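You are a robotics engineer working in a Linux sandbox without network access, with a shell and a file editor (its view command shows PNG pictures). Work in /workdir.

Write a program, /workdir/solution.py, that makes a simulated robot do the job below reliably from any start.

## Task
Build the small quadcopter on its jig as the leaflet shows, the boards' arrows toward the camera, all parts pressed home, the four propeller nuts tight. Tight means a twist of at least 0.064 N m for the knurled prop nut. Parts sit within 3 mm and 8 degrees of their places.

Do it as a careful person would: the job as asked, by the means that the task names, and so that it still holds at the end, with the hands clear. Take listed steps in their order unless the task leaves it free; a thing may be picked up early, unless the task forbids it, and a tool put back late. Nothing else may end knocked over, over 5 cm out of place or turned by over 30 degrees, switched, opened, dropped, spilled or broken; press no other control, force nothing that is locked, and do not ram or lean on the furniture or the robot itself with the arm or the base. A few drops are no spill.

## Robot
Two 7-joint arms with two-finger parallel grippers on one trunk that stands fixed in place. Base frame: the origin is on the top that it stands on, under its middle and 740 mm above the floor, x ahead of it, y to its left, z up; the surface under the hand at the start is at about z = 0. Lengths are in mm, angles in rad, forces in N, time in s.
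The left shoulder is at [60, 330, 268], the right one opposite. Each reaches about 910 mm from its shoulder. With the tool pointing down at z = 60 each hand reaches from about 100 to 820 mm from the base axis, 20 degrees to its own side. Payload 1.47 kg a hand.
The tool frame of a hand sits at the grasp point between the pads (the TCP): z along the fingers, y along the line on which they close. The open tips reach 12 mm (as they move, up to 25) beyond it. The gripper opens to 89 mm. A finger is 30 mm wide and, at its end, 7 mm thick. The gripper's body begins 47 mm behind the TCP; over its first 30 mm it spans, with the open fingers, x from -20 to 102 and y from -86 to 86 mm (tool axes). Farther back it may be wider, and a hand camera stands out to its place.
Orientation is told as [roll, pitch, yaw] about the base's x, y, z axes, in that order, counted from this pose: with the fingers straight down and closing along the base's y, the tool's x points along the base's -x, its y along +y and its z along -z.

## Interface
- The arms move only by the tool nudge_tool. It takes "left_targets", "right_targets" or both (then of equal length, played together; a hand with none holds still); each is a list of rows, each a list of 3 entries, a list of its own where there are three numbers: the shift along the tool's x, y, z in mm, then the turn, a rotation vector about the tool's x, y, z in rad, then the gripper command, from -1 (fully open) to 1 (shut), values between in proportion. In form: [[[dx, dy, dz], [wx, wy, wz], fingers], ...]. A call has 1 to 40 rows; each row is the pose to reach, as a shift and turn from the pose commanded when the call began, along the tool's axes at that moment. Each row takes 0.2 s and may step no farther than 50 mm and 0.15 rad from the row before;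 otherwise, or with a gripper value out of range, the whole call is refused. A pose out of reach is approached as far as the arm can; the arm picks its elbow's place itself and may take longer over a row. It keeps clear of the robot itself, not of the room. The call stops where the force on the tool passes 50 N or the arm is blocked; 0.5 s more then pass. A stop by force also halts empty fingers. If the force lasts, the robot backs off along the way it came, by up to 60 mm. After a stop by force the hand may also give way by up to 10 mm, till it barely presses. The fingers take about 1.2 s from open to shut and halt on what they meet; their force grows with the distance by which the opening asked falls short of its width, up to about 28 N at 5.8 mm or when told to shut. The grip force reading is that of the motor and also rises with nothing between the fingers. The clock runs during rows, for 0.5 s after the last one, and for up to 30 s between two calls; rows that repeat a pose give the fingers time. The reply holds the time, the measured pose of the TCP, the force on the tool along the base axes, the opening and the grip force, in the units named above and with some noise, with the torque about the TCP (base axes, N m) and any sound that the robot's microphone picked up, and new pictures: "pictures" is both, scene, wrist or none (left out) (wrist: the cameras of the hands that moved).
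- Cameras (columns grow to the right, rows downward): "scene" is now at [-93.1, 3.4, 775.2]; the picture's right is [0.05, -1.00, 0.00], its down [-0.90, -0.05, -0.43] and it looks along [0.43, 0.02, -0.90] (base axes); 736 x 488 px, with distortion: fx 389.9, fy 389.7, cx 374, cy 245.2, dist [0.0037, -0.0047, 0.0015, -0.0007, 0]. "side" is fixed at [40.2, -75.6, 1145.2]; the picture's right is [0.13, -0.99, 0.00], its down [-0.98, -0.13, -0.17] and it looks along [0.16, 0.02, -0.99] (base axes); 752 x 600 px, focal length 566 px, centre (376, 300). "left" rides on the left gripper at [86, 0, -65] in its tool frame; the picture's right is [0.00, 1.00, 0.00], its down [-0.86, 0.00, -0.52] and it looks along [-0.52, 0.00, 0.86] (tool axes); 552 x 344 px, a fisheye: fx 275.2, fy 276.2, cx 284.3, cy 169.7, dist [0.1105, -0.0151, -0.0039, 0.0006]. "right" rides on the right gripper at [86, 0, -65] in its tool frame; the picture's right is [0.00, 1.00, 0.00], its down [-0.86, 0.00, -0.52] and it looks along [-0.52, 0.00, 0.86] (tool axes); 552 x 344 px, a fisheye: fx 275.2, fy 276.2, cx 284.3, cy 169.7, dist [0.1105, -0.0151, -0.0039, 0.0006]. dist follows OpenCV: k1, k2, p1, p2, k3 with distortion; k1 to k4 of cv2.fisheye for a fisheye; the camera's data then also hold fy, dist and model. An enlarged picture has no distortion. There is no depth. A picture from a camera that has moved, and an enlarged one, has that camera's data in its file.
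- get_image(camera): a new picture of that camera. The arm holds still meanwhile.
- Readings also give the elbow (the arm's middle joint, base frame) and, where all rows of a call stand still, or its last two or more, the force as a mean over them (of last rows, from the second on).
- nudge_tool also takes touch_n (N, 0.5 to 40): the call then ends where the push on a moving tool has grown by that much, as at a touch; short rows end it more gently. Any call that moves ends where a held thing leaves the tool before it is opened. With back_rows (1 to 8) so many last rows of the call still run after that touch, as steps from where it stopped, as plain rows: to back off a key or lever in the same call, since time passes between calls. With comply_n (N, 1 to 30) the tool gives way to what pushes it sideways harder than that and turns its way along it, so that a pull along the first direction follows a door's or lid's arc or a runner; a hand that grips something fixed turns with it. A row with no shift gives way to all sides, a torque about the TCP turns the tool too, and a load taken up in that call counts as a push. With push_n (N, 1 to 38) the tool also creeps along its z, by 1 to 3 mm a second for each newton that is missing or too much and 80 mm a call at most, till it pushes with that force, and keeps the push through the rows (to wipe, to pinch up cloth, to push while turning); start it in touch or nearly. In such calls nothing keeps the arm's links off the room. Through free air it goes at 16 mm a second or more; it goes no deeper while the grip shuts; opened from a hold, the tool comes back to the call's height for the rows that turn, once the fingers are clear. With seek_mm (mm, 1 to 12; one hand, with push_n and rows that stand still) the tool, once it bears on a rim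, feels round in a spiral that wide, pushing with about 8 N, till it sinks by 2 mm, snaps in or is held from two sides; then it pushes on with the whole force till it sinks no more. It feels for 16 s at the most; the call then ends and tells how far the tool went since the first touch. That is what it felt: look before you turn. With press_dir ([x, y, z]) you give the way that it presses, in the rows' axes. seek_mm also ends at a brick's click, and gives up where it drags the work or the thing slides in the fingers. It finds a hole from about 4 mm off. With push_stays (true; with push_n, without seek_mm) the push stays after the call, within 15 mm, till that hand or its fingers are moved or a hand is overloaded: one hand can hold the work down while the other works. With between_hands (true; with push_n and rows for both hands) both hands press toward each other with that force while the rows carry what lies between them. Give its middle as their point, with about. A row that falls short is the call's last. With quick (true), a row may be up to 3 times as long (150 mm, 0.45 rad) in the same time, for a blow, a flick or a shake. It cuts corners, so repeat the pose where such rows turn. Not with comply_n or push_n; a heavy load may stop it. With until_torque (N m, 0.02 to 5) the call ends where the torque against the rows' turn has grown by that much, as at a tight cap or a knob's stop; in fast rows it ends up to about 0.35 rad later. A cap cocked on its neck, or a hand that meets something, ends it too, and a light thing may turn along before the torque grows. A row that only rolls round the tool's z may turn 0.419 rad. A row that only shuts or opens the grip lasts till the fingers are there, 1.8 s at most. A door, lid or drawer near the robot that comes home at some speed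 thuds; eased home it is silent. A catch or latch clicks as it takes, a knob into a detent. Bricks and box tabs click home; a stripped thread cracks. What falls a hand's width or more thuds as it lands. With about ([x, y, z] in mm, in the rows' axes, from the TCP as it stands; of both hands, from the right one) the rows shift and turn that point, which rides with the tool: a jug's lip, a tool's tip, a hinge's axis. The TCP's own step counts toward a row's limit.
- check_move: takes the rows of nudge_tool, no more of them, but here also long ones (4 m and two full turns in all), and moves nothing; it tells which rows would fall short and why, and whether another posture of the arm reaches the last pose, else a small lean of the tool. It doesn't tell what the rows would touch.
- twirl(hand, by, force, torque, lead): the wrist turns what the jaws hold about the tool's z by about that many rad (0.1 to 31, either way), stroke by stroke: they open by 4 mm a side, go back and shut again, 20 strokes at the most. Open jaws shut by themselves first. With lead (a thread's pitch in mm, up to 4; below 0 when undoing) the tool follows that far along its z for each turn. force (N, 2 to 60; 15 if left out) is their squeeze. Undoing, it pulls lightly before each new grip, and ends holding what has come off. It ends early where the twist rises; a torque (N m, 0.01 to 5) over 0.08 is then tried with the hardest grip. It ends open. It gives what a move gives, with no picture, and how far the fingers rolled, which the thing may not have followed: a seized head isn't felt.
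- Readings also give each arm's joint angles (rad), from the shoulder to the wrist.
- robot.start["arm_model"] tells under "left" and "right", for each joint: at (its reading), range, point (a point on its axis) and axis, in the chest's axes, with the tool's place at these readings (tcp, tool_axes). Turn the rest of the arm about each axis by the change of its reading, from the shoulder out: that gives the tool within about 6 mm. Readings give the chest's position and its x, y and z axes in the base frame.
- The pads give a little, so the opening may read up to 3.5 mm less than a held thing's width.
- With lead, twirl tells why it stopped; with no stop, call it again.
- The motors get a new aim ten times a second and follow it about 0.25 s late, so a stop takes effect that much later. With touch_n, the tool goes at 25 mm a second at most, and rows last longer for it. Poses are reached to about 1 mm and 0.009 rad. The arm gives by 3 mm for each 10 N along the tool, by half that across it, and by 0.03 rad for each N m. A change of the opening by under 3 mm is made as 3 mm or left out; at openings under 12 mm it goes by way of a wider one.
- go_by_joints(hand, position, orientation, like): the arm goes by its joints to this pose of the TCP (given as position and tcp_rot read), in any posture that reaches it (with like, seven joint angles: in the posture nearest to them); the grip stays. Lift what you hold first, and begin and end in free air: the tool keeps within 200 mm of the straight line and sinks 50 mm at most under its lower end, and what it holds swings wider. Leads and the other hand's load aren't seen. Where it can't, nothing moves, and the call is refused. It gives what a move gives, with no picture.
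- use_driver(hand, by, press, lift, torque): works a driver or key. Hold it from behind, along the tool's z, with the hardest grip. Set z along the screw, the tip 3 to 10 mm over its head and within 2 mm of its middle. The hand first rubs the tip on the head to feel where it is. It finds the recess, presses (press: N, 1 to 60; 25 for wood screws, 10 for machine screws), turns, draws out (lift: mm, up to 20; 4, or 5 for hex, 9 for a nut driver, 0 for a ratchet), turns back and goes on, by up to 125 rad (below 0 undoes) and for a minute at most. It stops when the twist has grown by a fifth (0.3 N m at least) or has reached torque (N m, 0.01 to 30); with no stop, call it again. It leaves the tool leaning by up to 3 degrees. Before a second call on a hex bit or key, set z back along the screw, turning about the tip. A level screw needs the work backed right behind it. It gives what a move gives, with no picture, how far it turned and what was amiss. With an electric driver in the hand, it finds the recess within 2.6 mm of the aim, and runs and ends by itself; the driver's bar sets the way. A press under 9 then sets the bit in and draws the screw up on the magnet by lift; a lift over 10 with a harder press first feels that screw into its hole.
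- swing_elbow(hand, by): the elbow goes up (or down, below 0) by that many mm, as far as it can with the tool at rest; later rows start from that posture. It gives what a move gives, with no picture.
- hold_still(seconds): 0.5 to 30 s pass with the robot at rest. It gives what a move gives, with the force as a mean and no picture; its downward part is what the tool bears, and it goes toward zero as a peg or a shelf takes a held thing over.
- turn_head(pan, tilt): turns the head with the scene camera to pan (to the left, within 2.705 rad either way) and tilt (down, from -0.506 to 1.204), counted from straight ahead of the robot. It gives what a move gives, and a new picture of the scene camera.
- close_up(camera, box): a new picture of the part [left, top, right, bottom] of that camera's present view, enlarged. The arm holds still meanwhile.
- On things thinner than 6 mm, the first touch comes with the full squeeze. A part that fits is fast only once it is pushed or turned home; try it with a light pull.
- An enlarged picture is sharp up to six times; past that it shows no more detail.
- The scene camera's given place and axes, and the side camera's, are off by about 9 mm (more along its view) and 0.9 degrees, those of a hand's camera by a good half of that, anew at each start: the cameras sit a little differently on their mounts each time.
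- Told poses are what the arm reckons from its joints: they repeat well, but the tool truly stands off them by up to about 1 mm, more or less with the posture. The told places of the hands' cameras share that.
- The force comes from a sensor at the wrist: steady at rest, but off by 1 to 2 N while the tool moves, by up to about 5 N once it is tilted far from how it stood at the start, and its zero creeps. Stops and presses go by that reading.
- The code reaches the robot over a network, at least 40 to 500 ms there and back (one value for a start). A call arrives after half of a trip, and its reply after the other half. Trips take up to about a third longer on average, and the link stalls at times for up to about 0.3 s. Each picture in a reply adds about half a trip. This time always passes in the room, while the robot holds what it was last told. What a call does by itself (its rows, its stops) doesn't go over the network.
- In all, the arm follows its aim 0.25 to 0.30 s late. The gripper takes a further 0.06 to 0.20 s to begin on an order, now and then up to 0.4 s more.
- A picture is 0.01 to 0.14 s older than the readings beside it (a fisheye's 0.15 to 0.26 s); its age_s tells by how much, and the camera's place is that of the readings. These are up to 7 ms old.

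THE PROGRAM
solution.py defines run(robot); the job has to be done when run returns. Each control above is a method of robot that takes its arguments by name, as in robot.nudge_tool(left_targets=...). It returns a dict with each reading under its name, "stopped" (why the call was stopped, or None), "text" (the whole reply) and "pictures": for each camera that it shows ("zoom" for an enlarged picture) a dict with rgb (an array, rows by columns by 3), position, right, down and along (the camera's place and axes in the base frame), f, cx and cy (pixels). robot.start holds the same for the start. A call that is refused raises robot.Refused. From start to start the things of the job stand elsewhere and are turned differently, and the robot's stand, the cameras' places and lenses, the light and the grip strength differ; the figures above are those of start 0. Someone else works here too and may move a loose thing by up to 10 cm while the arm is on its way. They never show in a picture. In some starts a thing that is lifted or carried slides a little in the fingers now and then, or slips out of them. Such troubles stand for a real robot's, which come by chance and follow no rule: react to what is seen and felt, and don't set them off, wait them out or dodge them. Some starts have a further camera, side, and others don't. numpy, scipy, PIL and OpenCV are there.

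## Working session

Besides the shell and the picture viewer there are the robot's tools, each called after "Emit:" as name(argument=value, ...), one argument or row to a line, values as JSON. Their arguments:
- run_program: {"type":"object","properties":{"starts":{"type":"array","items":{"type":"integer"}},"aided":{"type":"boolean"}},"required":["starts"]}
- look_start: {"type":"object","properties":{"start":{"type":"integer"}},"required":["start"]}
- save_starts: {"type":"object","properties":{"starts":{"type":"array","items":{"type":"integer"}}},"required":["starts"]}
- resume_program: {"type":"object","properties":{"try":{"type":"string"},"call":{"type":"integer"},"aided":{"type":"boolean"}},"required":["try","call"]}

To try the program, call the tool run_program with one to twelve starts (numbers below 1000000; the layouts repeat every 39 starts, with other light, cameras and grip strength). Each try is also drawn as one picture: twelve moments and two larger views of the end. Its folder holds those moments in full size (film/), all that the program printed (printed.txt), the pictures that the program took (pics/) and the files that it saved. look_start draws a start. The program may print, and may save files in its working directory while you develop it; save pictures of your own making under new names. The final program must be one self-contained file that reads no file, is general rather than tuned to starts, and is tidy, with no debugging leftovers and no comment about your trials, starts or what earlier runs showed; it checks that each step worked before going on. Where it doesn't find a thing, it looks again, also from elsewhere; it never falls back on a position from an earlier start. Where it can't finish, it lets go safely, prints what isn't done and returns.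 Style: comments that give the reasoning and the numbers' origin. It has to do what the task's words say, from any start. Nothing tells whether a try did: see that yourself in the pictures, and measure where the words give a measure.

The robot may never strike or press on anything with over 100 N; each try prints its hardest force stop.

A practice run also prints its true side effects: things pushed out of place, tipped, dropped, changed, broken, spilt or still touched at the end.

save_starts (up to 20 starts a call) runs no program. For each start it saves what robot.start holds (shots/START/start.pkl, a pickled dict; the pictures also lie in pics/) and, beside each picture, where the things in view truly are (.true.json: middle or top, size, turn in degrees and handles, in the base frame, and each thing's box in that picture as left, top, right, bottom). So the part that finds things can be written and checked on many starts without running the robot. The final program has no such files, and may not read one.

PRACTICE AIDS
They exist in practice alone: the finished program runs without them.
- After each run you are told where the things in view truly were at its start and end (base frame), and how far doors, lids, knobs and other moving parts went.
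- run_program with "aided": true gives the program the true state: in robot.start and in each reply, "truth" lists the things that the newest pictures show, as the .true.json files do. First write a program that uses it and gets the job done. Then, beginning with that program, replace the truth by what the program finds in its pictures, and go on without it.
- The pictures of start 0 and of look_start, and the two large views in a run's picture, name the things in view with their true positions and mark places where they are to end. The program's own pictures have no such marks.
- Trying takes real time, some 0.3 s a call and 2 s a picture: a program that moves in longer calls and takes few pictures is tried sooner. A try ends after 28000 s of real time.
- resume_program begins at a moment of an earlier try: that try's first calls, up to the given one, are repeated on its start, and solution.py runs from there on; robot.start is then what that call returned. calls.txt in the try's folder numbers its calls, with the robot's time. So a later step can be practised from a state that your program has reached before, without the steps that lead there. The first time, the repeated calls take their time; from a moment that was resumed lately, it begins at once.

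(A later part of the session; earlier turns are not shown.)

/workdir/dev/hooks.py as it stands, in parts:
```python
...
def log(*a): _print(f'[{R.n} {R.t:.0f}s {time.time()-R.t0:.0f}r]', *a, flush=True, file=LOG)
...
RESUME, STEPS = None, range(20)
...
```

Emit:
run_program(
  starts=[12,0],
)

```text
start 12: the program ran to its end; ended at 335 s after 242 calls; force stops 0; side effects: none; picture: runs/013_start12/film.png
truly, at the start (base frame, mm): speed control board middle [-6.0, -211.0, 5.0], turned 66.0 degrees; flight control board middle [23.0, -415.0, 5.0], turned 11.0 degrees; video board middle [137.0, -86.0, 5.0], turned 0.0 degrees; orange propeller middle [352.0, -242.0, 20.0], turned -16.0 degrees; teal propeller middle [324.0, -338.0, 20.0], turned -16.0 degrees; orange propeller middle [310.0, -386.0, 20.0], turned -16.0 degrees; teal propeller middle [338.0, -290.0, 20.0], turned -16.0 degrees; camera middle [277.0, -195.0, 11.0], turned -105.0 degrees; receiver middle [121.0, -188.0, 6.0], turned 28.0 degrees; battery deck middle [505.0, 184.0, 7.0], turned -16.0 degrees; small battery middle [428.0, -128.0, 12.0], turned 167.0 degrees; antenna middle [198.0, -187.0, 7.0], turned -33.0 degrees; propeller guard middle [216.0, 137.0, 15.0], turned -97.0 degrees; knurled prop nut middle [144.0, -399.0, 7.0], turned -23.0 degrees; propeller guard middle [258.0, 260.0, 15.0], turned -87.0 degrees; knurled prop nut middle [156.0, -348.0, 7.0], turned 39.0 degrees
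truly, at the end (base frame, mm): speed control board middle [294.0, -37.0, 29.0], turned -103.0 degrees; flight control board middle [23.0, -415.0, 5.0], turned 11.0 degrees; video board middle [137.0, -86.0, 5.0], turned 0.0 degrees; orange propeller middle [352.0, -242.0, 20.0], turned -16.0 degrees; teal propeller middle [324.0, -338.0, 20.0], turned -16.0 degrees; orange propeller middle [310.0, -386.0, 20.0], turned -16.0 degrees; teal propeller middle [338.0, -290.0, 20.0], turned -16.0 degrees; camera middle [277.0, -195.0, 11.0], turned -105.0 degrees; receiver middle [121.0, -188.0, 6.0], turned 28.0 degrees; battery deck middle [505.0, 184.0, 7.0], turned -16.0 degrees; small battery middle [428.0, -128.0, 12.0], turned 167.0 degrees; antenna middle [198.0, -187.0, 7.0], turned -33.0 degrees; propeller guard middle [216.0, 137.0, 15.0], turned -97.0 degrees; knurled prop nut middle [144.0, -399.0, 7.0], turned -23.0 degrees; propeller guard middle [258.0, 260.0, 15.0], turned -87.0 degrees; knurled prop nut middle [156.0, -348.0, 7.0], turned 39.0 degrees
Trying another view: the left hand did not get through.
Trying another view: the left hand did not get through.
Trying anew: the speed control board has moved.
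Trying anew: the speed control board is not where it was seen.
Trying anew: the fingers met something beside the speed control board.
Trying anew: the right hand did not get through.
Trying anew: the right hand did not get through.
The speed control board did not go down; leading it on anew.
A patch of the table stays unseen: no hand camera gets there.
Trying another view: the right hand did not get through.
Trying anew: the flight control board cannot be gripped.
Trying anew: the flight control board cannot be gripped.
Trying anew: the flight control board cannot be gripped.
Trying anew: the flight control board cannot be gripped.
Trying anew: the flight control board cannot be gripped.
Trying anew: the flight control board cannot be gripped.
Trying anew: the flight control board cannot be gripped.
Trying anew: the flight control board cannot be gripped.
Trying anew: the flight control board cannot be gripped.
Trying anew: the flight control board cannot be gripped.
Trying anew: the flight control board cannot be gripped.
Trying anew: the flight control board cannot be gripped.
Trying anew: the flight control board cannot be gripped.
Trying anew: the flight control board cannot be gripped.
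Trying anew: the flight control board cannot be gripped.
Trying anew: the flight control board cannot be gripped.
Trying anew: the flight control board cannot be gripped.
Trying anew: the flight control board cannot be gripped.
Trying anew: the flight control board cannot be gripped.
Trying anew: the flight control board cannot be gripped.
STOPPING at 1: the flight control board cannot be brought to its seat

start 0: the program ran to its end; ended at 1836 s after 777 calls; force stops 0; side effects: none; picture: runs/013_start0/film.png
truly, at the start (base frame, mm): speed control board middle [58.0, -86.0, 5.0], turned -132.0 degrees; flight control board middle [64.0, -219.0, 5.0], turned 56.0 degrees; video board middle [180.0, -185.0, 5.0], turned 27.0 degrees; orange propeller middle [368.0, -204.0, 20.0], turned 7.0 degrees; teal propeller middle [381.0, -303.0, 20.0], turned 7.0 degrees; orange propeller middle [387.0, -353.0, 20.0], turned 7.0 degrees; teal propeller middle [374.0, -254.0, 20.0], turned 7.0 degrees; camera middle [274.0, 144.0, 11.0], turned 113.0 degrees; receiver middle [205.0, -15.0, 6.0], turned -14.0 degrees; battery deck middle [573.0, 241.0, 7.0], turned 2.0 degrees; small battery middle [391.0, -121.0, 12.0], turned 172.0 degrees; antenna middle [417.0, -432.0, 12.0], turned -65.0 degrees; propeller guard middle [174.0, 170.0, 15.0], turned -81.0 degrees; knurled prop nut middle [197.0, 43.0, 7.0], turned -115.0 degrees; propeller guard middle [288.0, 374.0, 15.0], turned 131.0 degrees; knurled prop nut middle [273.0, -215.0, 7.0], turned -170.0 degrees
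truly, at the end (base frame, mm): speed control board middle [345.0, 14.0, 29.0], turned -103.0 degrees; flight control board middle [345.0, 14.0, 38.0], turned -103.0 degrees; video board middle [345.0, 14.0, 47.0], turned -103.0 degrees; orange propeller middle [301.0, 92.0, 42.0], turned -101.0 degrees; teal propeller middle [272.0, -38.0, 42.0], turned -104.0 degrees; orange propeller middle [389.0, -63.0, 42.0], turned -99.0 degrees; teal propeller middle [418.0, 65.0, 42.0], turned -104.0 degrees; camera middle [276.0, 29.0, 32.0], turned -103.0 degrees; receiver middle [403.0, 1.0, 30.0], turned 77.0 degrees; battery deck middle [573.0, 241.0, 7.0], turned 2.0 degrees; small battery middle [319.0, 237.0, 12.0], turned 120.0 degrees; antenna middle [431.0, -5.0, 54.0], turned 107.0 degrees; propeller guard middle [389.0, -64.0, 36.0], turned 163.0 degrees; knurled prop nut middle [301.0, 91.0, 53.0], turned -109.0 degrees; propeller guard middle [418.0, 65.0, 36.0], turned 76.0 degrees; knurled prop nut middle [418.0, 65.0, 53.0], turned 177.0 degrees
Trying anew: the left arm cannot get down to the speed control board.
Trying anew: the left arm cannot get down to the speed control board.
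Trying anew: the right arm cannot get down to the speed control board.
Trying anew: the right arm cannot get down to the speed control board.
Trying anew: the receiver cannot be made out.
Trying anew: the fingers met something beside the antenna.
Trying anew: the fingers met something beside the antenna.
Trying anew: the fingers met something beside the deck.
Trying anew: the fingers met something beside the deck.
Trying anew: the deck cannot be gripped.
Trying anew: the deck cannot be gripped.
Trying anew: the deck cannot be gripped.
Trying anew: the deck cannot be gripped.
Trying anew: the deck cannot be gripped.
Trying anew: the deck cannot be gripped.
Trying anew: the deck cannot be gripped.
Trying anew: the deck cannot be gripped.
Trying anew: the deck cannot be gripped.
Trying anew: the deck cannot be gripped.
Trying anew: the deck cannot be gripped.
Trying anew: the deck cannot be gripped.
Trying anew: the deck cannot be gripped.
Trying anew: the deck cannot be gripped.
Trying anew: the deck cannot be gripped.
Trying anew: the deck cannot be gripped.
Trying anew: the deck cannot be gripped.
Trying anew: the deck cannot be gripped.
STOPPING at 18: the deck cannot be brought to its seat
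```

```bash
cd /workdir
grep -v 'fit \|stopped in row\|the force on' runs/013_start12/log.txt | cut -c1-230 | awk '!/cannot be gripped/' | head -90
```

```text
[22 27s 51r] hand_eye (array([-6.06, -5.73,  2.05, -0.1 ,  0.47,  0.39]), array([294.72, -38.77,  21.4 ]), np.float64(167.2)) (3r)
[22 27s 61r] take_in_scene ante[199,-188,7]57 batt[428,-131,12]79 came[278,-196,10]76 deck[505,180,7]88 flig[25,-415,4]49 guar[370,300,15]63 guar[217,134,15]62 guar[386,167,15]59 guar[260,256,15]47 nut[159,-275,7]90 nut[195,-348,7
[22 27s 61r] ==== step 0 speed control board at x 0, y 0 of the frame
[23 42s 71r] REFUSED go_by_joints it found no way there; nothing moved
[23 42s 71r] swing FAILED to [-51.68 -95.17 340.  ] at [274.6 -58.4 339.4] (1r)
[24 44s 72r] REFUSED go_by_joints it found no way there; nothing moved
[24 44s 72r] swing FAILED to [-51.68 -95.17 340.  ] at [243.4  -2.2 339.8] (0r)
[24 44s 73r] REFUSED go_by_joints it found no way there; nothing moved
[24 44s 73r] swing FAILED to [-51.68 -95.17 410.  ] at [243.4  -2.2 339.8] (0r)
[24 44s 73r] >>>> Trying another view: the left hand did not get through.
[24 44s 73r] REFUSED go_by_joints it found no way there; nothing moved
[24 44s 73r] swing FAILED to [ -92.23 -122.27  190.  ] at [243.4  -2.2 339.8] (0r)
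[24 44s 74r] REFUSED go_by_joints it found no way there; nothing moved
[24 44s 74r] swing FAILED to [ -92.23 -122.27  190.  ] at [243.4  -2.2 339.8] (0r)
[24 44s 74r] REFUSED go_by_joints it found no way there; nothing moved
[24 44s 74r] swing FAILED to [ -92.23 -122.27  190.  ] at [243.4  -2.2 339.8] (0r)
[24 44s 74r] >>>> Trying another view: the left hand did not get through.
[27 52s 86r] look_round left [  -4. -211.    4.] rece[-8,-348,6]42 rece[-19,-323,6]41 spee[-8,-212,4]73 rece[119,-190,6]76 (3r)
[28 52s 88r] arrow_turn 0.52 (0r)
[28 52s 89r] next_move right spee[-7,-212,5]73 cost 20.8 w 38 margin 5.0 lean 0.35->0.35 goal [-115.85 -138.19    0.  ] TABLE (28r)
[38 75s 124r] hand_eye (array([ 0.41, -2.2 , -8.95,  0.08, -0.01,  0.18]), array([294.12, -36.64,  21.38]), np.float64(167.52)) (4r)
[43 86s 139r] >>>> Trying anew: the speed control board has moved.
[46 89s 145r] look_round right [  -7. -212.    5.] rece[-8,-348,6]42 rece[-19,-323,6]41 rece[119,-190,6]76 (2r)
[46 89s 145r] >>>> Trying anew: the speed control board is not where it was seen.
[57 97s 179r] take_in_scene ante[199,-188,7]60 batt[428,-131,12]79 came[278,-196,10]76 deck[505,180,7]88 flig[24,-414,4]51 guar[370,300,15]71 guar[386,167,15]63 guar[217,134,15]63 guar[260,256,15]50 nut[159,-275,7]90 nut[195,-349,
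[59 116s 199r] look_round right [  67. -179.    4.] vide[139,-87,4]80 ante[199,-188,7]60 nut[159,-275,7]90 rece[122,-190,6]88 spee[65,-179,4]72 (3r)
[60 116s 201r] arrow_turn 0.62 (0r)
[60 116s 202r] next_move right spee[65,-179,4]72 cost 13.0 w 38 margin 5.0 lean 0.20->0.20 goal [-118.47 -149.9     0.  ] TABLE (57r)
[66 124s 211r] glide     stop touch 4 off [ 0.03 -0.36 18.07] F [-0.3, -0.1, 0.0] w 47.5 sq 0.1 (2r)
[66 124s 211r] >>>> Trying anew: the fingers met something beside the speed control board.
[69 126s 218r] look_round right [  65. -178.    4.] vide[139,-87,4]80 ante[199,-188,7]60 nut[159,-275,7]90 rece[122,-190,6]88 spee[66,-178,4]72 (2r)
[70 126s 219r] arrow_turn 0.44 (0r)
[70 126s 220r] next_move right spee[65,-179,4]72 cost 19.3 w 38 margin 5.0 lean 0.35->0.35 goal [-118.47 -149.9     0.  ] TABLE (9r)
[70 126s 221r] >>>> Trying anew: the right hand did not get through.
[72 130s 226r] look_round right [  65. -179.    4.] vide[139,-87,4]80 ante[199,-188,7]60 nut[159,-275,7]90 rece[122,-190,6]88 spee[65,-179,4]74 (2r)
[73 130s 228r] arrow_turn 0.44 (0r)
[73 130s 228r] next_move right spee[65,-179,4]74 cost 19.7 w 38 margin 5.0 lean 0.35->0.35 goal [-118.47 -149.9     0.  ] TABLE (7r)
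[79 140s 239r] glide     ok   touch 4 off [ 0.36 -0.24  0.22] F [-0.1, -0.5, 0.0] w 47.5 sq 0.1 (3r)
[81 142s 243r] pick width 37.9 force 27.8 (15r)
[82 144s 247r] REFUSED go_by_joints it found no way there; nothing moved
[82 144s 247r] swing FAILED to [-119.69 -149.9   190.  ] at [  65.  -178.6  132.3] (1r)
[83 145s 250r] REFUSED go_by_joints it found no way there; nothing moved
[83 145s 250r] swing FAILED to [-119.69 -149.9   132.67] at [  65.2 -178.6  189.8] (2r)
[83 145s 251r] REFUSED go_by_joints it found no way there; nothing moved
[83 145s 251r] swing FAILED to [-119.69 -149.9   190.  ] at [  65.2 -178.6  189.8] (1r)
[83 145s 251r] >>>> Trying anew: the right hand did not get through.
[86 151s 259r] glide     ok   touch 8 off [ 0.04 -0.01  0.3 ] F [-0.1, -0.3, -0.1] w 37.9 sq 28.3 (6r)
[89 156s 268r] glide     stop touch 2.5 off [-0.34  0.26  0.88] F [-0.1, -0.5, 0.5] w 37.9 sq 28.4 (5r)
[95 164s 281r] look_round right [  65. -178.    4.] vide[139,-87,4]80 ante[199,-188,7]60 nut[159,-275,7]90 rece[122,-190,6]88 spee[64,-179,4]74 (2r)
[96 164s 283r] arrow_turn 0.63 (0r)
[96 164s 284r] next_move left spee[64,-179,4]74 cost 26.0 w 38 margin 5.0 lean 0.20->0.20 goal [-118.47 -149.9     0.  ] TABLE (9r)
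[104 181s 304r] glide     ok   touch 4 off [0.34 0.11 0.09] F [0.5, 0.3, -0.1] w 47.5 sq 0.1 (3r)
[106 184s 308r] pick width 37.9 force 27.8 (24r)
[109 191s 321r] glide     ok   touch 8 off [-0.33  0.2  -0.53] F [0.0, -0.3, 0.3] w 37.9 sq 27.7 (7r)
[112 196s 330r] glide     ok   touch 2.5 off [ 0.03 -0.46  1.14] F [0.6, 0.5, 2.2] w 37.9 sq 27.3 (5r)
[117 200s 338r] look_round left [-118. -150.    4.] spee[-118,-150,5]77 (2r)
[118 200s 340r] arrow_turn 0.73 (0r)
[118 200s 340r] next_move left spee[-118,-150,4]77 cost 9.3 w 38 margin 5.0 lean 0.00->0.00 goal [294.12 -36.64  23.78] seat (6r)
[124 208s 348r] glide     ok   touch 4 off [0.05 0.31 0.04] F [0.4, 0.2, 0.0] w 48.0 sq 0.1 (2r)
[126 211s 353r] pick width 37.9 force 27.9 (13r)
[129 218s 365r] glide     ok   touch 8 off [-0.14 -0.01 -0.47] F [0.3, 0.3, -0.1] w 37.9 sq 27.9 (3r)
[132 223s 375r] glide     stop touch 14 off [ 0.22 -0.12 34.8 ] F [0.2, 1.4, 0.1] w 37.9 sq 28.0 (5r)
[132 223s 375r] >>>> The speed control board did not go down; leading it on anew.
[136 234s 394r] glide     stop touch 14 off [0.18 0.48 5.49] F [-0.2, 0.2, 0.6] w 37.9 sq 27.8 (13r)
[143 244s 414r] glide     stop touch 36 off [-0.19 -0.92 19.53] F [0.2, -0.5, 0.7] w 33.6 sq 27.7 (10r)
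[145 247s 416r] ==== step 1 flight control board at x 0, y 0 of the frame
[148 249s 422r] look_round left [301. -35.   0.]  (2r)
[148 249s 422r] >>>> A patch of the table stays unseen: no hand camera gets there.
[150 253s 429r] look_round left [576.  39.   0.]  (2r)
[154 261s 440r] look_round right [ 210. -494.    0.] rece[141,-378,6]32 rece[295,-570,6]48 rece[307,-503,6]46 rece[178,-469,9]33 rece[306,-531,6]31 (3r)
[156 263s 444r] look_round right [ 360. -540.    0.] rece[301,-540,6]46 rece[461,-544,6]45 rece[282,-612,9]44 rece[294,-571,6]41 nut[470,-484,7]33 (2r)
[158 266s 449r] look_round right [ 496. -263.    0.] rece[453,-284,9]33 (2r)
[160 268s 453r] look_round right [ 280. -128.    0.] oran[352,-242,20]87 ante[197,-187,7]68 came[277,-194,10]82 (2r)
[162 272s 457r] REFUSED go_by_joints it found no way there; nothing moved
[162 272s 457r] swing FAILED to [-116.96   30.84  340.  ] at [340.  -73.  340.1] (0r)
[162 272s 457r] REFUSED go_by_joints it found no way there; nothing moved
[162 272s 457r] swing FAILED to [-116.96   30.84  410.  ] at [340.  -73.  340.1] (0r)
[163 273s 459r] REFUSED go_by_joints it found no way there; nothing moved
[163 273s 459r] swing FAILED to [-116.96   30.84  410.  ] at [340.  -73.4 409.1] (0r)
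[163 273s 459r] >>>> Trying another view: the right hand did not get through.
[165 275s 464r] look_round right [ 8. 31.  0.] rece[-18,-37,9]36 rece[-3,-44,9]34 rece[-49,16,9]40 (3r)
[167 278s 469r] look_round right [322.  59.   0.] guar[386,167,15]63 guar[216,136,15]77 (2r)
[169 282s 476r] look_round right [ 117. -473.    0.] rece[80,-565,6]33 rece[141,-378,6]32 flig[23,-417,4]62 nut[155,-349,7]82 rece[98,-495,6]43 rece[91,-526,6]43 rece[108,-455,6]43 rece[192,-474,9]31 (2r)
[171 285s 480r] look_round right [  23. -417.    4.] rece[141,-378,6]32 rece[98,-495,6]43 rece[91,-526,6]43 rece[108,-455,6]43 rece[-31,-322,9]32 flig[22,-415,4]69 rece[-6,-296,6]38 rece[82,-481,9]32 (2r)
[172 285s 483r] arrow_turn 0.59 (0r)
[174 288s 486r] look_round right [  22. -415.    4.] rece[141,-378,6]32 rece[91,-526,6]43 rece[108,-455,6]43 rece[-31,-322,9]32 rece[-6,-296,6]38 rece[82,-481,9]32 flig[22,-415,4]70 rece[-3,-280,9]43 rece[-10,-317,9]31 (2r)
[175 288s 488r] arrow_turn 0.59 (0r)
[177 290s 493r] look_round right [  22. -415.    4.] rece[141,-378,6]32 rece[91,-526,6]43 rece[108,-455,6]43 rece[-31,-322,9]32 rece[-6,-296,6]38 rece[82,-481,9]32 rece[-3,-280,9]43 rece[-10,-317,9]31 flig[22,-415,4]73 (3r)
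[178 290s 495r] arrow_turn 0.59 (0r)
[180 293s 500r] look_round right [  22. -415.    4.] rece[141,-378,6]32 rece[91,-526,6]43 rece[108,-455,6]43 rece[-31,-322,9]32 rece[-6,-296,6]38 rece[82,-481,9]32 rece[-3,-280,9]43 rece[-10,-317,9]31 flig[22,-415,4]71 (2r)
```

View /workdir/runs/013_start0/film.png

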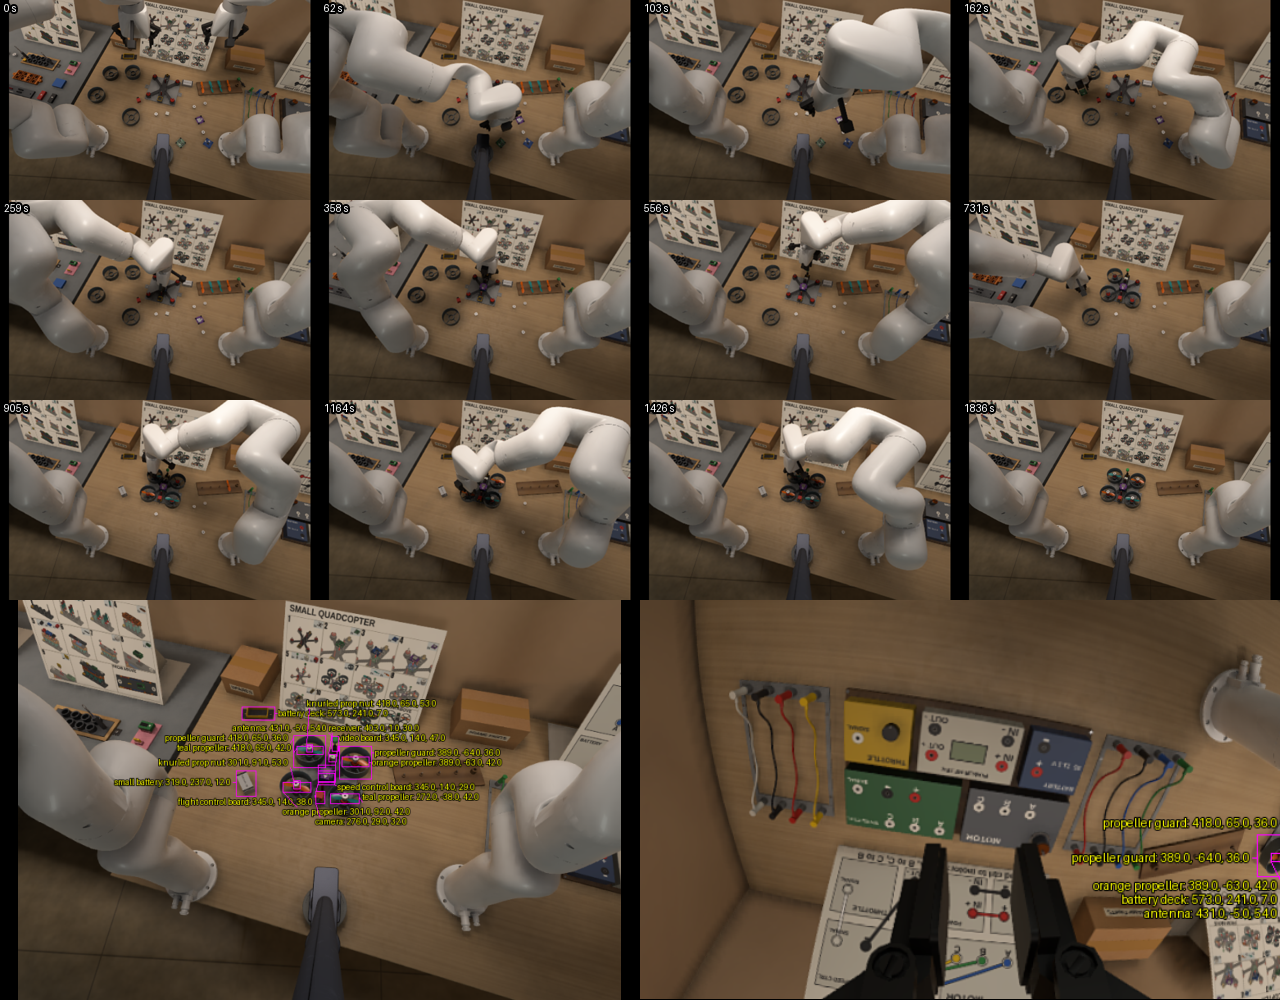

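```bash
cd /workdir && grep -v 'stopped in row\|the force on\|fit measure \|arrow_turn\|touch 8 \|look_round' runs/013_start0/log.txt | sed 's/^\[\([0-9]*\) [0-9]*s \([0-9]*\)r\]/\1 \2r/; s/glide  *//; s/ ([0-9]*r)//; s/  */ /g' | cut -c1-150 | head -175
```

```text
22 54r hand_eye (array([-3.9 , 3.5 , -1.58, 0.49, 0.08, 0.3 ]), array([344.35, 13.21, 21.4 ]), np.float64(167.6))
22 54r fit survey 0.52 [-8.38 20.73 10.13 1.07 0.05 0.2 ] 
22 64r take_in_scene ante[417,-427,12]51 ante[383,-449,7]32 batt[392,-120,12]85 batt[681,401,12]39 came[277,144,10]79 deck[570,239,7]88 flig[68,-219,4
22 64r ==== step 0 speed control board at x 0, y 0 of the frame
25 83r next_move left spee[58,-87,4]73 cost 14.2 w 38 margin 5.0 lean 0.00->0.00 goal [344.35 13.21 23.8 ] seat
28 92r left hand would fall short: row 1 (row 1: the arm would meet the robot's body; short by 37.0 mm and 0.0 rad; no clear posture reaches the last 
28 92r >>>> Trying anew: the left arm cannot get down to the speed control board.
32 104r next_move left spee[57,-87,4]74 cost 15.2 w 38 margin 5.0 lean 0.00->0.00 goal [344.35 13.21 23.8 ] seat
34 108r left hand would fall short: row 1 (row 1: the arm would meet the robot's body; short by 37.0 mm and 0.0 rad; no clear posture reaches the last
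34 108r >>>> Trying anew: the left arm cannot get down to the speed control board.
38 120r next_move right spee[58,-87,4]80 cost 20.7 w 38 margin 5.0 lean 0.00->0.00 goal [344.35 13.21 23.8 ] seat
48 152r hand_eye (array([-1.69, -3.86, 3.07, 0.21, 0.22, 0.06]), array([344.66, 14.18, 21.41]), np.float64(167.47))
51 159r right hand would fall short: row 1 (row 1: the arm would meet the robot's body; short by 37.0 mm and 0.0 rad; no clear posture reaches the las
51 159r >>>> Trying anew: the right arm cannot get down to the speed control board.
56 171r next_move right spee[58,-86,4]80 cost 14.4 w 38 margin 5.0 lean 0.00->0.00 goal [344.66 14.18 23.81] seat
60 181r right hand would fall short: row 1 (row 1: the arm would meet the robot's body; short by 37.0 mm and 0.0 rad; no clear posture reaches the las
60 181r >>>> Trying anew: the right arm cannot get down to the speed control board.
65 196r next_move right spee[58,-86,5]74 cost 6.0 w 38 margin 5.0 lean 0.20->0.20 goal [320. 237. 0.] TABLE
69 204r fit pick 0.98 [ 0.19 0.37 0.03 0.14 0.07 -0.04] colour 1.00
71 209r ok touch 4 off [-0.11 -0.23 0.09] F [0.6, 0.0, 0.3] w 47.6 sq 0.0
73 214r pick width 38.1 force 27.8
78 234r fit measure_grip 0.78 [ 0.59 -0.56 -0.23 0.2 0.29 0.24] colour 1.00
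80 241r stop touch 2.5 off [0.34 0.43 1.99] F [0.1, -0.2, 1.4] w 38.1 sq 28.3
87 256r next_move right spee[321,237,4]80 cost 6.1 w 38 margin 5.0 lean 0.00->0.00 goal [344.66 14.18 23.81] seat
91 261r fit pick 0.98 [-0.22 -0.13 -0.04 -0. 0.02 0.07] colour 1.00
93 265r ok touch 4 off [ 0.27 -0.06 -0.03] F [0.7, -0.1, 0.6] w 47.9 sq 0.1
95 269r pick width 38.1 force 28.8
99 283r fit measure_grip 0.91 [-0.64 -1.4 0.08 0.04 0.17 0.05] colour 0.98
99 283r fit align 0.77 [-0.6 0.59 -0.77 -0.01 -0.04 -0.1 ] 
101 298r stop touch 14 off [0.63 0.26 7.16] F [0.4, -0.1, 1.0] w 38.1 sq 27.8
104 304r fit height_on_seat 0.82 [ 0.44 0.06 0.58 0.2 0.13 -0.09] colour 0.73
104 304r ==== step 1 flight control board at x 0, y 0 of the frame
108 313r next_move left flig[64,-219,4]80 cost 37.2 w 38 margin 5.0 lean 0.35->0.35 goal [320. 237. 0.] TABLE
113 331r fit pick 0.79 [-0.7 -0.58 0.01 -0.01 0.03 0.14] colour 1.00
115 335r ok touch 4 off [-0.17 -0.43 -0.01] F [0.4, -0.1, 0.0] w 47.9 sq 0.1
117 341r pick width 38.1 force 27.8
121 358r fit measure_grip 0.81 [-0.34 0.2 0.13 -0.03 -0. -0.12] colour 1.00
123 363r stop touch 2.5 off [-0.05 0.18 1.54] F [0.0, 0.0, 0.1] w 38.1 sq 27.9
130 375r next_move left flig[320,236,4]80 cost 6.8 w 38 margin 5.0 lean 0.00->0.00 goal [344.66 14.18 32.81] seat
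134 380r fit pick 0.97 [0.42 0.2 0.38 0.05 0.01 0.03] colour 1.00
136 384r ok touch 4 off [ 0.07 -0.14 0.41] F [0.0, -0.1, 0.0] w 47.9 sq 0.1
138 389r pick width 38.1 force 28.5
142 403r fit measure_grip 0.83 [-0.9 -0.12 0.65 -0.06 -0.43 -0.17] colour 1.00
142 403r fit align 0.78 [ 0.55 0.04 -0.1 -0.02 -0. 0.03] 
144 420r stop touch 14 off [0.36 0.22 5.49] F [-0.1, 0.3, 1.3] w 38.1 sq 27.5
147 426r fit height_on_seat 0.95 [-0.18 -0.79 0.09 0.23 0.11 -0.05] colour 0.73
147 426r ==== step 2 video board at x 0, y 0 of the frame
151 436r next_move left vide[180,-185,4]76 cost 17.1 w 38 margin 5.0 lean 0.00->0.00 goal [344.66 14.18 41.81] seat
155 442r fit pick 0.93 [-0.35 0.48 -0.21 -0. -0.01 0.02] colour 1.00
157 447r ok touch 4 off [ 0.33 0.22 -0.02] F [0.1, -0.1, -0.1] w 47.9 sq 0.2
159 453r pick width 38.1 force 28.0
163 469r fit measure_grip 0.85 [-0.43 0.14 0.5 -0.03 -0.65 -0.22] colour 0.98
163 469r fit align 0.87 [ 0.25 -0.42 0.26 -0.01 0. 0.08] 
165 482r stop touch 14 off [0.22 0.37 5.01] F [-0.1, 1.1, 0.7] w 38.1 sq 28.3
168 488r fit height_on_seat 0.93 [ 0.12 -0.42 -0.09 0.21 0.09 -0.09] colour 1.00
168 489r ==== step 3 receiver at x -60, y 0 of the frame
172 496r led_turn 0.86
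172 496r next_move left rece[204,-15,6]66 cost 7.3 w 18 margin 5.0 lean 0.74->0.62 goal [320. 236.87 1.25] TABLE
176 502r fit pick 0.93 [ 0.69 -0.56 0.43 -0.07 0. -0.14] colour 0.87
178 506r ok touch 4 off [0.01 0.11 0.27] F [-0.9, 0.0, -0.5] w 28.0 sq 0.1
180 510r pick width 17.8 force 28.0
184 528r fit measure_grip 0.86 [ 0.03 0.02 0.08 -0.05 0.07 0.07] colour 1.00
186 534r stop touch 2.5 off [0.4 0.73 1.92] F [0.5, -0.4, 0.3] w 17.8 sq 27.7
193 547r led_turn 0.21
193 547r next_move left rece[320,238,9]66 cost 5.0 w 18 margin 5.0 lean 0.00->0.00 goal [403.23 1.15 21.41] seat
197 552r fit pick 0.94 [-0.14 -0.85 0.07 0.04 -0.01 0.02] colour 1.00
199 556r ok touch 4 off [ 0.62 -0.35 0.73] F [0.2, -0.3, 0.0] w 28.0 sq 0.1
201 559r pick width 17.8 force 27.8
205 571r fit measure_grip 0.80 [-2.05 0.34 0.9 0.12 -0.73 -0.06] colour 0.00
205 572r fit align 0.92 [-0.06 -0.41 -0.04 0.01 0.02 0.05] 
207 582r stop touch 14 off [-0.56 -0.01 6.41] F [-0.6, 0.1, 1.1] w 17.8 sq 28.1
210 587r fit height_on_seat 1.00 [0.73 0.02 0.11 0.06 0.27 0.01] colour 0.00
214 601r stop touch 36 off [ 0.71 -0.65 15.65] F [-0.8, 0.7, 3.0] w 0.0 sq 22.3
215 603r ==== step 4 camera at x 66, y 0 of the frame
225 628r >>>> Trying anew: the receiver cannot be made out.
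228 634r next_move left came[274,145,11]73 cost 3.8 w 19 margin 5.0 lean 0.00->0.00 goal [280.23 28.52 21.41] seat
232 641r fit pick 1.00 [ 0.41 -0.94 0.27 0.03 -0.12 -0.01] colour 1.00
234 644r ok touch 4 off [-0.12 0.38 0.06] F [0.2, -0.4, -0.1] w 28.7 sq 0.0
236 647r pick width 18.9 force 28.4
240 661r fit measure_grip 0.80 [-1.27 -0.21 0.05 -0.06 -0.56 -0.3 ] colour 1.00
240 661r fit align 0.97 [0.34 0.11 0.24 0. 0.02 0.02] 
242 668r stop touch 14 off [-0.25 0.12 7.08] F [0.2, 0.1, 1.2] w 18.9 sq 28.2
245 672r fit height_on_seat 0.99 [ 0.29 -0.5 0.6 0.2 0.38 -0.05] colour 1.00
249 684r stop touch 36 off [ 0.46 -0.61 16.07] F [-0.9, 1.0, 2.8] w 0.0 sq 21.8
250 686r ==== step 5 antenna at x -88, y 0 of the frame
259 714r next_move right ante[417,-431,13]66 cost 19.0 w 16.6 margin 5.0 lean 0.60->0.68 goal [430.56 -4.94 21.41] seat
264 724r fit pick 0.81 [-0.28 -0.22 0.09 0.04 -0.04 -0.1 ] colour 1.00
266 726r stop touch 4 off [ 0.09 -0.02 16.98] F [-0.6, 1.1, 0.6] w 25.9 sq 0.0
266 726r >>>> Trying anew: the fingers met something beside the antenna.
272 744r next_move right ante[417,-432,13]68 cost 24.8 w 16.6 margin 5.0 lean 0.60->0.68 goal [430.56 -4.94 21.41] seat
276 751r fit pick 0.97 [ 0.86 1.51 0.26 -0.02 0.03 -0.1 ] colour 0.00
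278 754r stop touch 4 off [-0.36 0.13 18.94] F [-1.0, 1.3, 0.3] w 25.9 sq 0.0
278 754r >>>> Trying anew: the fingers met something beside the antenna.
284 774r next_move right ante[417,-431,13]72 cost 1.7 w 16.6 margin 5.0 lean 0.29->0.07 goal [348.72 253.59 4.6 ] TABLE
288 784r fit pick 0.89 [ 0.31 -0.06 0.25 0.05 -0.06 -0.05] colour 1.00
290 789r ok touch 4 off [ 0.22 0.42 -0.05] F [0.7, -0.6, 0.4] w 25.9 sq 0.1
292 793r pick width 16.4 force 27.9
296 808r fit measure_grip 0.76 [-0.52 0.14 -0.53 0. -0. -0.1 ] colour 1.00
298 814r stop touch 2.5 off [-0.29 -0.05 2.99] F [0.5, -0.2, 0.8] w 16.4 sq 27.6
307 830r next_move right ante[321,238,8]72 cost 1.5 w 16.6 margin 5.0 lean 0.82->0.68 goal [430.56 -4.94 21.41] seat
311 837r fit pick 0.87 [-0.16 -0.36 0. -0. 0. -0.19] colour 1.00
313 840r ok touch 4 off [-0.22 0.1 0.22] F [0.7, -0.8, -0.2] w 25.9 sq 0.1
315 843r pick width 16.4 force 28.1
319 857r fit measure_grip 0.87 [ 0.16 -0.56 -0.69 -0.08 0.54 0.13] colour 0.00
319 857r fit align 0.94 [ 0.15 -0.01 0.26 0.02 0.03 0.15] 
324 871r fit height_on_seat 0.85 [ 0.45 0.36 0.05 -0.64 0.46 0. ] colour 1.00
328 883r nudge_tool ['heard: snap']
328 883r stop touch 36 off [ 6.9 0.34 13.63] F [3.7, -5.0, 20.2] w 0.0 sq 20.5
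329 886r stop touch None off [ -6.3 -0.46 -12.57] F [2.4, -0.3, 2.3] w 0.0 sq 20.4
329 886r ==== step 6 guard at x 60, y 66 of the frame
333 894r next_move right guar[449,199,16]62 cost 4.8 w 28.6 margin 5.0 lean 0.00->0.00 goal [271.75 -37.21 21.41] seat
337 899r fit pick 0.85 [ 0.09 -0.46 -0.51 0.11 -0.01 -0.52] colour 0.39
339 904r ok touch 4 off [ 0.02 -0.11 0.03] F [0.6, -0.2, 0.1] w 38.8 sq 0.0
341 907r pick width 29.7 force 28.4
345 917r fit measure_grip 0.79 [-0.1 -0.65 0.53 -0.09 -0.02 -0.2 ] colour 0.98
345 917r fit align 0.77 [-0.67 -0.11 -0.38 0. -0. 0.01] 
347 925r stop touch 4 off [-0.12 0.56 7.26] F [0.7, -0.1, 1.0] w 29.7 sq 28.0
350 930r fit height_on_seat 0.74 [ 0.48 0.66 0.46 0.12 -0.04 -0.12] colour 0.72
354 941r stop touch 36 off [ 0.52 0.32 16.47] F [0.8, 0.7, 0.6] w 29.7 sq 27.7
356 944r ==== step 7 guard at x 60, y -66 of the frame
364 958r next_move left guar[435,325,16]68 cost 3.3 w 28.6 margin 5.0 lean 0.00->0.00 goal [300.43 91.64 21.41] seat
368 962r fit pick 0.90 [ 0.06 -0.13 -0.32 -0.01 0.03 -0. ] colour 0.78
370 964r ok touch 4 off [-0.37 0.24 0.26] F [0.1, -0.4, -0.1] w 38.8 sq 0.1
372 966r pick width 29.0 force 27.6
376 972r fit measure_grip 0.78 [ 0.39 -0.68 -0.11 -0.03 0.18 -0.07] colour 0.72
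376 972r fit align 0.80 [ 0.11 -0.26 0.1 0. 0. 0.06] 
378 977r stop touch 4 off [ 0.31 -0.37 7.7 ] F [0.1, -0.3, 0.6] w 29.0 sq 27.7
381 980r fit height_on_seat 0.77 [ 0.27 0.01 -0.25 0.06 0.19 0.15] colour 0.65
385 989r stop touch 36 off [ 0.15 0.49 16.21] F [-1.1, 1.0, 2.9] w 29.0 sq 28.3
387 991r ==== step 8 guard at x -60, y -66 of the frame
391 996r next_move left guar[288,374,16]69 cost 4.5 w 28.6 margin 5.0 lean 0.00->0.00 goal [417.56 65.57 21.41] seat
395 1000r fit pick 0.88 [-0.03 0.13 -0.03 -0.14 -0.07 0.21] colour 0.52
397 1002r ok touch 4 off [0.28 0.09 0.87] F [0.1, -0.5, -0.2] w 38.5 sq 0.1
399 1004r pick width 29.0 force 27.7
403 1010r fit measure_grip 0.81 [ 0.61 -0.34 -0.28 0.04 0.23 -0.01] colour 0.78
403 1011r fit align 0.87 [ 0.08 -0.55 -0.01 -0.02 0.01 0. ] 
405 1016r stop touch 4 off [ 0.21 -0.3 7.87] F [0.1, -0.6, 0.5] w 29.0 sq 27.7
408 1020r fit height_on_seat 0.79 [ 0.21 -0.02 0.15 0.04 0.17 -0.38] colour 0.91
412 1029r stop touch 36 off [ 0.68 0.57 16.32] F [1.0, 1.3, 1.2] w 29.0 sq 27.6
414 1031r ==== step 9 guard at x -60, y 66 of the frame
418 1036r next_move left batt[392,-122,12]63 cost 0.4 w 30 margin 5.0 lean 0.01->0.00 goal [320. 237. 0.] TABLE
422 1040r fit pick 0.97 [-0.43 0.26 0.2 -0.05 0.08 -0.09] colour 1.00
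424 1042r ok touch 4 off [-0.19 -0.09 -0.4 ] F [0.2, -0.5, -0.2] w 39.9 sq 0.1
426 1044r pick width 30.1 force 27.6
430 1051r fit measure_grip 0.80 [-0.83 0.02 1.43 -0.12 -0.73 0.26] colour 1.00
432 1054r stop touch 2.5 off [0.24 0.1 0.92] F [0.3, -0.4, -0.4] w 30.1 sq 27.6
439 1062r next_move right guar[173,169,16]53 cost 15.6 w 28.6 margin 5.0 lean 0.00->0.00 goal [388.89 -63.28 21.41] seat
444 1070r fit pick 0.86 [ 0.93 1.16 -0.25 -0.14 -0.16 -0.16] colour 0.45
446 1072r ok touch 4 off [-0.19 0.13 0.27] F [0.8, 0.0, 0.8] w 38.5 sq 0.1
448 1073r pick width 28.7 force 27.9
452 1083r fit measure_grip 0.78 [ 0.14 0.61 0.15 -0.05 0.21 0.42] colour 0.65
452 1084r fit align 0.62 [-0.68 -0.07 0.1 0.04 0.01 -0.21] 
454 1087r stop touch 4 off [ 0.13 0.24 19.31] F [1.1, -0.2, 1.1] w 28.7 sq 27.9
456 1090r fit height_on_seat 0.78 [-0.35 -0.38 0.07 -0.04 0.25 -1.5 ] colour 0.72
460 1098r stop touch 36 off [ 1.3 -0.45 16.29] F [1.9, -2.0, 2.1] w 28.3 sq 27.9
462 1101r ==== step 10 teal propeller at x 60, y 66 of the frame
466 1107r next_move right teal[381,-302,20]82 cost 8.4 w 13.7 margin 5.0 lean 0.00->0.00 goal [271.75 -37.21 37.41] seat
470 1112r fit pick 0.87 [-1.06 -0.2 -0.03 0. 0. 0. ] colour 1.00
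472 1113r ok touch 4 off [0.02 0.03 0.01] F [1.0, -0.7, 0.8] w 23.4 sq 0.1
474 1116r pick width 13.6 force 28.2
478 1122r fit measure_grip 0.93 [-0.32 -0.33 0.14 0.06 0.03 0. ] colour 0.87
478 1123r fit align 0.64 [-0.33 0.48 0.18 0.01 0.16 -0.11] 
480 1128r stop touch 14 off [0.45 0.81 5.4 ] F [-0.4, -3.1, 12.0] w 13.6 sq 27.6
482 1130r stop touch None off [-0.2 -0.4 -5.35] F [1.0, -0.5, 0.4] w 18.5 sq 0.0
483 1132r fit height_on_seat 1.00 [-0.02 0.34 -0.3 -0.07 0. 0. ] colour 0.76
483 1132r ==== step 11 orange propeller at x 60, y -66 of the frame
487 1137r next_move right oran[368,-203,20]82 cost 8.0 w 13.7 margin 5.0 lean 0.00->0.00 goal [300.43 91.64 37.41] seat
491 1143r fit pick 0.92 [-0.86 -0.06 -0.05 0. -0.01 0. ] colour 1.00
493 1146r ok touch 4 off [0.1 0.06 0.03] F [0.8, -0.3, 0.7] w 23.4 sq 0.0
495 1149r pick width 13.6 force 28.5
499 1161r fit measure_grip 1.00 [-0.62 -0.16 -0.06 0.07 0.03 -0. ] colour 0.87
499 1162r fit align 0.79 [ 0.41 0.55 0.25 -0.02 0.01 0.13] 
501 1172r stop touch 14 off [0.31 0.78 5.61] F [-1.5, -3.6, 10.3] w 13.6 sq 28.3
503 1176r stop touch None off [ 0. -0.9 -5.7] F [1.4, -0.3, 0.4] w 18.5 sq 0.0
504 1178r fit height_on_seat 1.00 [ 0.12 0.36 -0.06 -0.01 0.06 0. ] colour 0.76
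```

```bash
cd /workdir && cat > lg.sh <<'EOF'
#!/bin/bash
# lg.sh run [from call] [to call] [extra exclude regex]
grep -v "stopped in row\|the force on\|fit measure \|arrow_turn\|touch 8 .*ok\|ok .*touch 8 \|ok .*touch 4 \|${4:-ZZZ}" /workdir/runs/$1/log.txt | sed 's/^\[\([0-9]*\) [0-9]*s \([0-9]*\)r\]/\1 \2r/; s/glide  *//; s/ ([0-9]*r)//; s/  */ /g' | awk -v a=${2:-0} -v b=${3:-99999} '$1>=a && $1<=b' | cut -c1-${W:-150}
EOF
chmod +x lg.sh; ./lg.sh 013_start0 540 745 'look_round\|fit pick\|pick width\|fit align'; grep -n 'snap\|heard' runs/013_start0/log.txt | cut -c1-200; grep -m3 'stopped in row' runs/013_start0/log.txt | cut -c1-400; ./lg.sh 013_start0 216 226
```

```text
541 1276r fit measure_grip 1.00 [-1.82 0.03 -0. 0.04 -0.04 0. ] colour 0.87
543 1291r stop touch 14 off [0.42 0.23 6.06] F [0.3, -0.7, 1.1] w 13.6 sq 27.9
546 1298r fit height_on_seat 0.98 [ 0.38 0.2 0.14 -0.03 0.08 0.01] colour 0.76
546 1298r ==== step 14 nut at x 60, y 66 of the frame
550 1308r next_move right nut[250,-155,7]82 cost 2.5 w 16.3 margin 5.0 lean 0.00->0.00 goal [271.75 -37.21 46.41] seat
562 1336r fit measure_grip 0.89 [ 0.48 0.03 -0.28 -0.04 -0.01 -0. ] colour 1.00
564 1351r stop touch 10 off [ 0.56 -0.25 10.45] F [0.8, -0.5, 0.7] w 16.8 sq 27.9
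567 1358r fit height_on_seat 0.83 [ 0.26 -0.61 0.03 0.08 0.31 -0. ] colour 1.00
569 1522r twirl ['fingers rolled: 18.85', 'strokes: 7']
569 1522r twirl False at [270.9 -38.1 74.4]
571 1654r twirl ['fingers rolled: 15.708', 'strokes: 6']
571 1654r twirl False at [270.8 -38.8 76. ]
573 1702r twirl ['fingers rolled: 2.321', 'strokes: 3', 'stopped: the twist at the wrist rose to the torque asked for']
573 1702r twirl True at [271.3 -38.2 77.3]
576 1708r twist 0.12 w 16.8
579 1712r fit height_on_seat 0.86 [ 0.63 0.02 0.42 0.05 0. -0. ] colour 0.00
579 1712r ==== step 15 nut at x 60, y -66 of the frame
583 1719r next_move right nut[197,44,7]91 cost 2.5 w 16.3 margin 5.0 lean 0.00->0.00 goal [300.43 91.64 46.41] seat
595 1737r fit measure_grip 0.90 [-0.61 -0.52 -0.25 -0.02 0.01 0. ] colour 0.16
597 1746r stop touch 10 off [-0.38 -0.18 10.62] F [-0.1, -0.6, 1.2] w 16.1 sq 27.2
600 1750r fit height_on_seat 0.76 [ 0.2 -0.35 0.5 0.22 -0.08 -0. ] colour 1.00
602 1847r twirl ['fingers rolled: 16.755', 'strokes: 6']
602 1847r twirl False at [299.6 90.7 76. ]
604 1919r twirl ['fingers rolled: 15.533', 'strokes: 6']
604 1919r twirl False at [300.5 90.2 76.6]
606 1982r twirl ['fingers rolled: 4.939', 'strokes: 4', 'stopped: the twist at the wrist rose to the torque asked for']
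606 1982r twirl True at [300.8 91.3 77.6]
609 1993r twist 0.12 w 16.8
612 2000r fit height_on_seat 0.85 [ 0.12 0.2 0.89 -0.5 -0.33 -0. ] colour 1.00
612 2000r ==== step 16 nut at x -60, y -66 of the frame
616 2008r next_move right nut[273,-215,7]92 cost 2.9 w 16.3 margin 5.0 lean 0.00->0.00 goal [417.56 65.57 46.41] seat
628 2036r fit measure_grip 0.95 [-0.2 -0.59 -0.69 -0.03 0.01 0. ] colour 0.65
630 2051r stop touch 10 off [-0.22 -0.05 10.89] F [0.4, -0.5, 1.1] w 16.8 sq 27.3
633 2057r fit height_on_seat 0.95 [ 0.47 0.54 0.43 -0.12 -0.15 -0. ] colour 0.81
635 2184r twirl ['fingers rolled: 18.5', 'strokes: 7']
635 2184r twirl False at [417.8 64.7 75.1]
637 2321r twirl ['fingers rolled: 15.708', 'strokes: 6']
637 2321r twirl False at [416.6 64.2 77. ]
639 2412r twirl ['fingers rolled: 3.194', 'strokes: 5', 'stopped: the twist at the wrist rose to the torque asked for']
639 2412r twirl True at [417.6 65.2 77.6]
642 2422r twist 0.25 w 16.8
645 2429r fit height_on_seat 0.87 [-0.04 0.72 -0.05 -0.76 -0.41 -0. ] colour 0.98
645 2429r ==== step 17 nut at x -60, y 66 of the frame
649 2439r next_move right nut[114,-196,7]82 cost 10.7 w 16.3 margin 5.0 lean 0.35->0.35 goal [ 157.65 -108.08 0. ] TABLE
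661 2466r fit measure_grip 0.95 [-0.39 -0.25 -0.21 0. -0.13 -0.01] colour 1.00
663 2473r stop touch 2.5 off [-0.14 -0.46 1.81] F [-0.6, 0.2, 0.9] w 16.8 sq 27.8
670 2485r next_move right nut[157,-108,7]92 cost 2.9 w 16.3 margin 5.0 lean 0.00->0.00 goal [388.89 -63.28 46.41] seat
682 2509r fit measure_grip 0.86 [-0.33 -0.12 -0.09 -0. -0.03 0. ] colour 1.00
684 2521r stop touch 10 off [ 0.02 -0.42 10.58] F [-0.5, -0.4, 1.2] w 16.4 sq 27.9
687 2525r fit height_on_seat 0.85 [ 0.02 0.4 0.64 0. -0.14 -0. ] colour 1.00
689 2651r twirl ['fingers rolled: 18.85', 'strokes: 7']
689 2651r twirl False at [387.8 -64.4 75.4]
691 2756r twirl ['fingers rolled: 17.977', 'strokes: 8', 'stopped: the twist at the wrist rose to the torque asked for']
691 2756r twirl True at [388. -64.4 75.9]
694 2761r twist 0.12 w 16.8
697 2765r fit height_on_seat 0.86 [ 0.5 -0.18 0.5 -0.37 0.47 0. ] colour 0.65
697 2766r ==== step 18 deck at x 0, y 0 of the frame
704 2778r next_move left deck[574,241,6]92 cost 24.3 w 36 margin 5.0 lean 0.01->0.00 goal [344.66 14.18 57.61] seat
710 2786r stop touch 4 off [ 0.28 -0.46 18.59] F [-0.5, -0.3, -0.1] w 45.8 sq 0.1
710 2786r >>>> Trying anew: the fingers met something beside the deck.
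714 2792r next_move left deck[573,240,6]92 cost 15.8 w 36 margin 5.0 lean 0.00->0.00 goal [344.66 14.18 57.61] seat
720 2800r stop touch 4 off [ 0.35 -0.05 15.95] F [-1.2, -0.1, 0.2] w 45.8 sq 0.0
720 2800r >>>> Trying anew: the fingers met something beside the deck.
724 2807r >>>> Trying anew: the deck cannot be gripped.
727 2811r >>>> Trying anew: the deck cannot be gripped.
730 2815r >>>> Trying anew: the deck cannot be gripped.
733 2818r >>>> Trying anew: the deck cannot be gripped.
736 2822r >>>> Trying anew: the deck cannot be gripped.
739 2826r >>>> Trying anew: the deck cannot be gripped.
742 2830r >>>> Trying anew: the deck cannot be gripped.
745 2833r >>>> Trying anew: the deck cannot be gripped.
118:[214 365s 601r] nudge_tool ['heard: snap', "stopped in row 22 (left hand): the force on the tool changed by as much as was asked; the commanded pose now lies on the row's line, as far along as the
139:[249 425s 684r] nudge_tool ['heard: snap', "stopped in row 21 (left hand): the force on the tool changed by as much as was asked; the commanded pose now lies on the row's line, as far along as the
206:[328 563s 883r] nudge_tool ['heard: snap']
222:[354 606s 941r] nudge_tool ['heard: snap', "stopped in row 20 (right hand): the force on the tool changed by as much as was asked; the commanded pose now lies on the row's line, as far along as th
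237:[385 660s 989r] nudge_tool ['heard: snap', "stopped in row 20 (left hand): the force on the tool changed by as much as was asked; the commanded pose now lies on the row's line, as far along as the
252:[412 703s 1029r] nudge_tool ['heard: snap', "stopped in row 22 (left hand): the force on the tool changed by as much as was asked; the commanded pose now lies on the row's line, as far along as th
277:[460 793s 1098r] nudge_tool ['heard: snap', "stopped in row 22 (right hand): the force on the tool changed by as much as was asked; the commanded pose now lies on the row's line, as far along as t
[80 149s 241r] nudge_tool ["stopped in row 12 (right hand): the force on the tool changed by as much as was asked; the commanded pose now lies on the row's line, as far along as the tool got"]
[101 183s 298r] nudge_tool ["stopped in row 34 (right hand): the force on the tool changed by as much as was asked; the commanded pose now lies on the row's line, as far along as the tool got"]
[123 224s 363r] nudge_tool ["stopped in row 12 (left hand): the force on the tool changed by as much as was asked; the commanded pose now lies on the row's line, as far along as the tool got"]
218 607r look_round left [305. 45. 6.] came[274,144,10]72 rece[305,45,6]54 nut[195,43,7]75
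225 628r >>>> Trying anew: the receiver cannot be made out.
```

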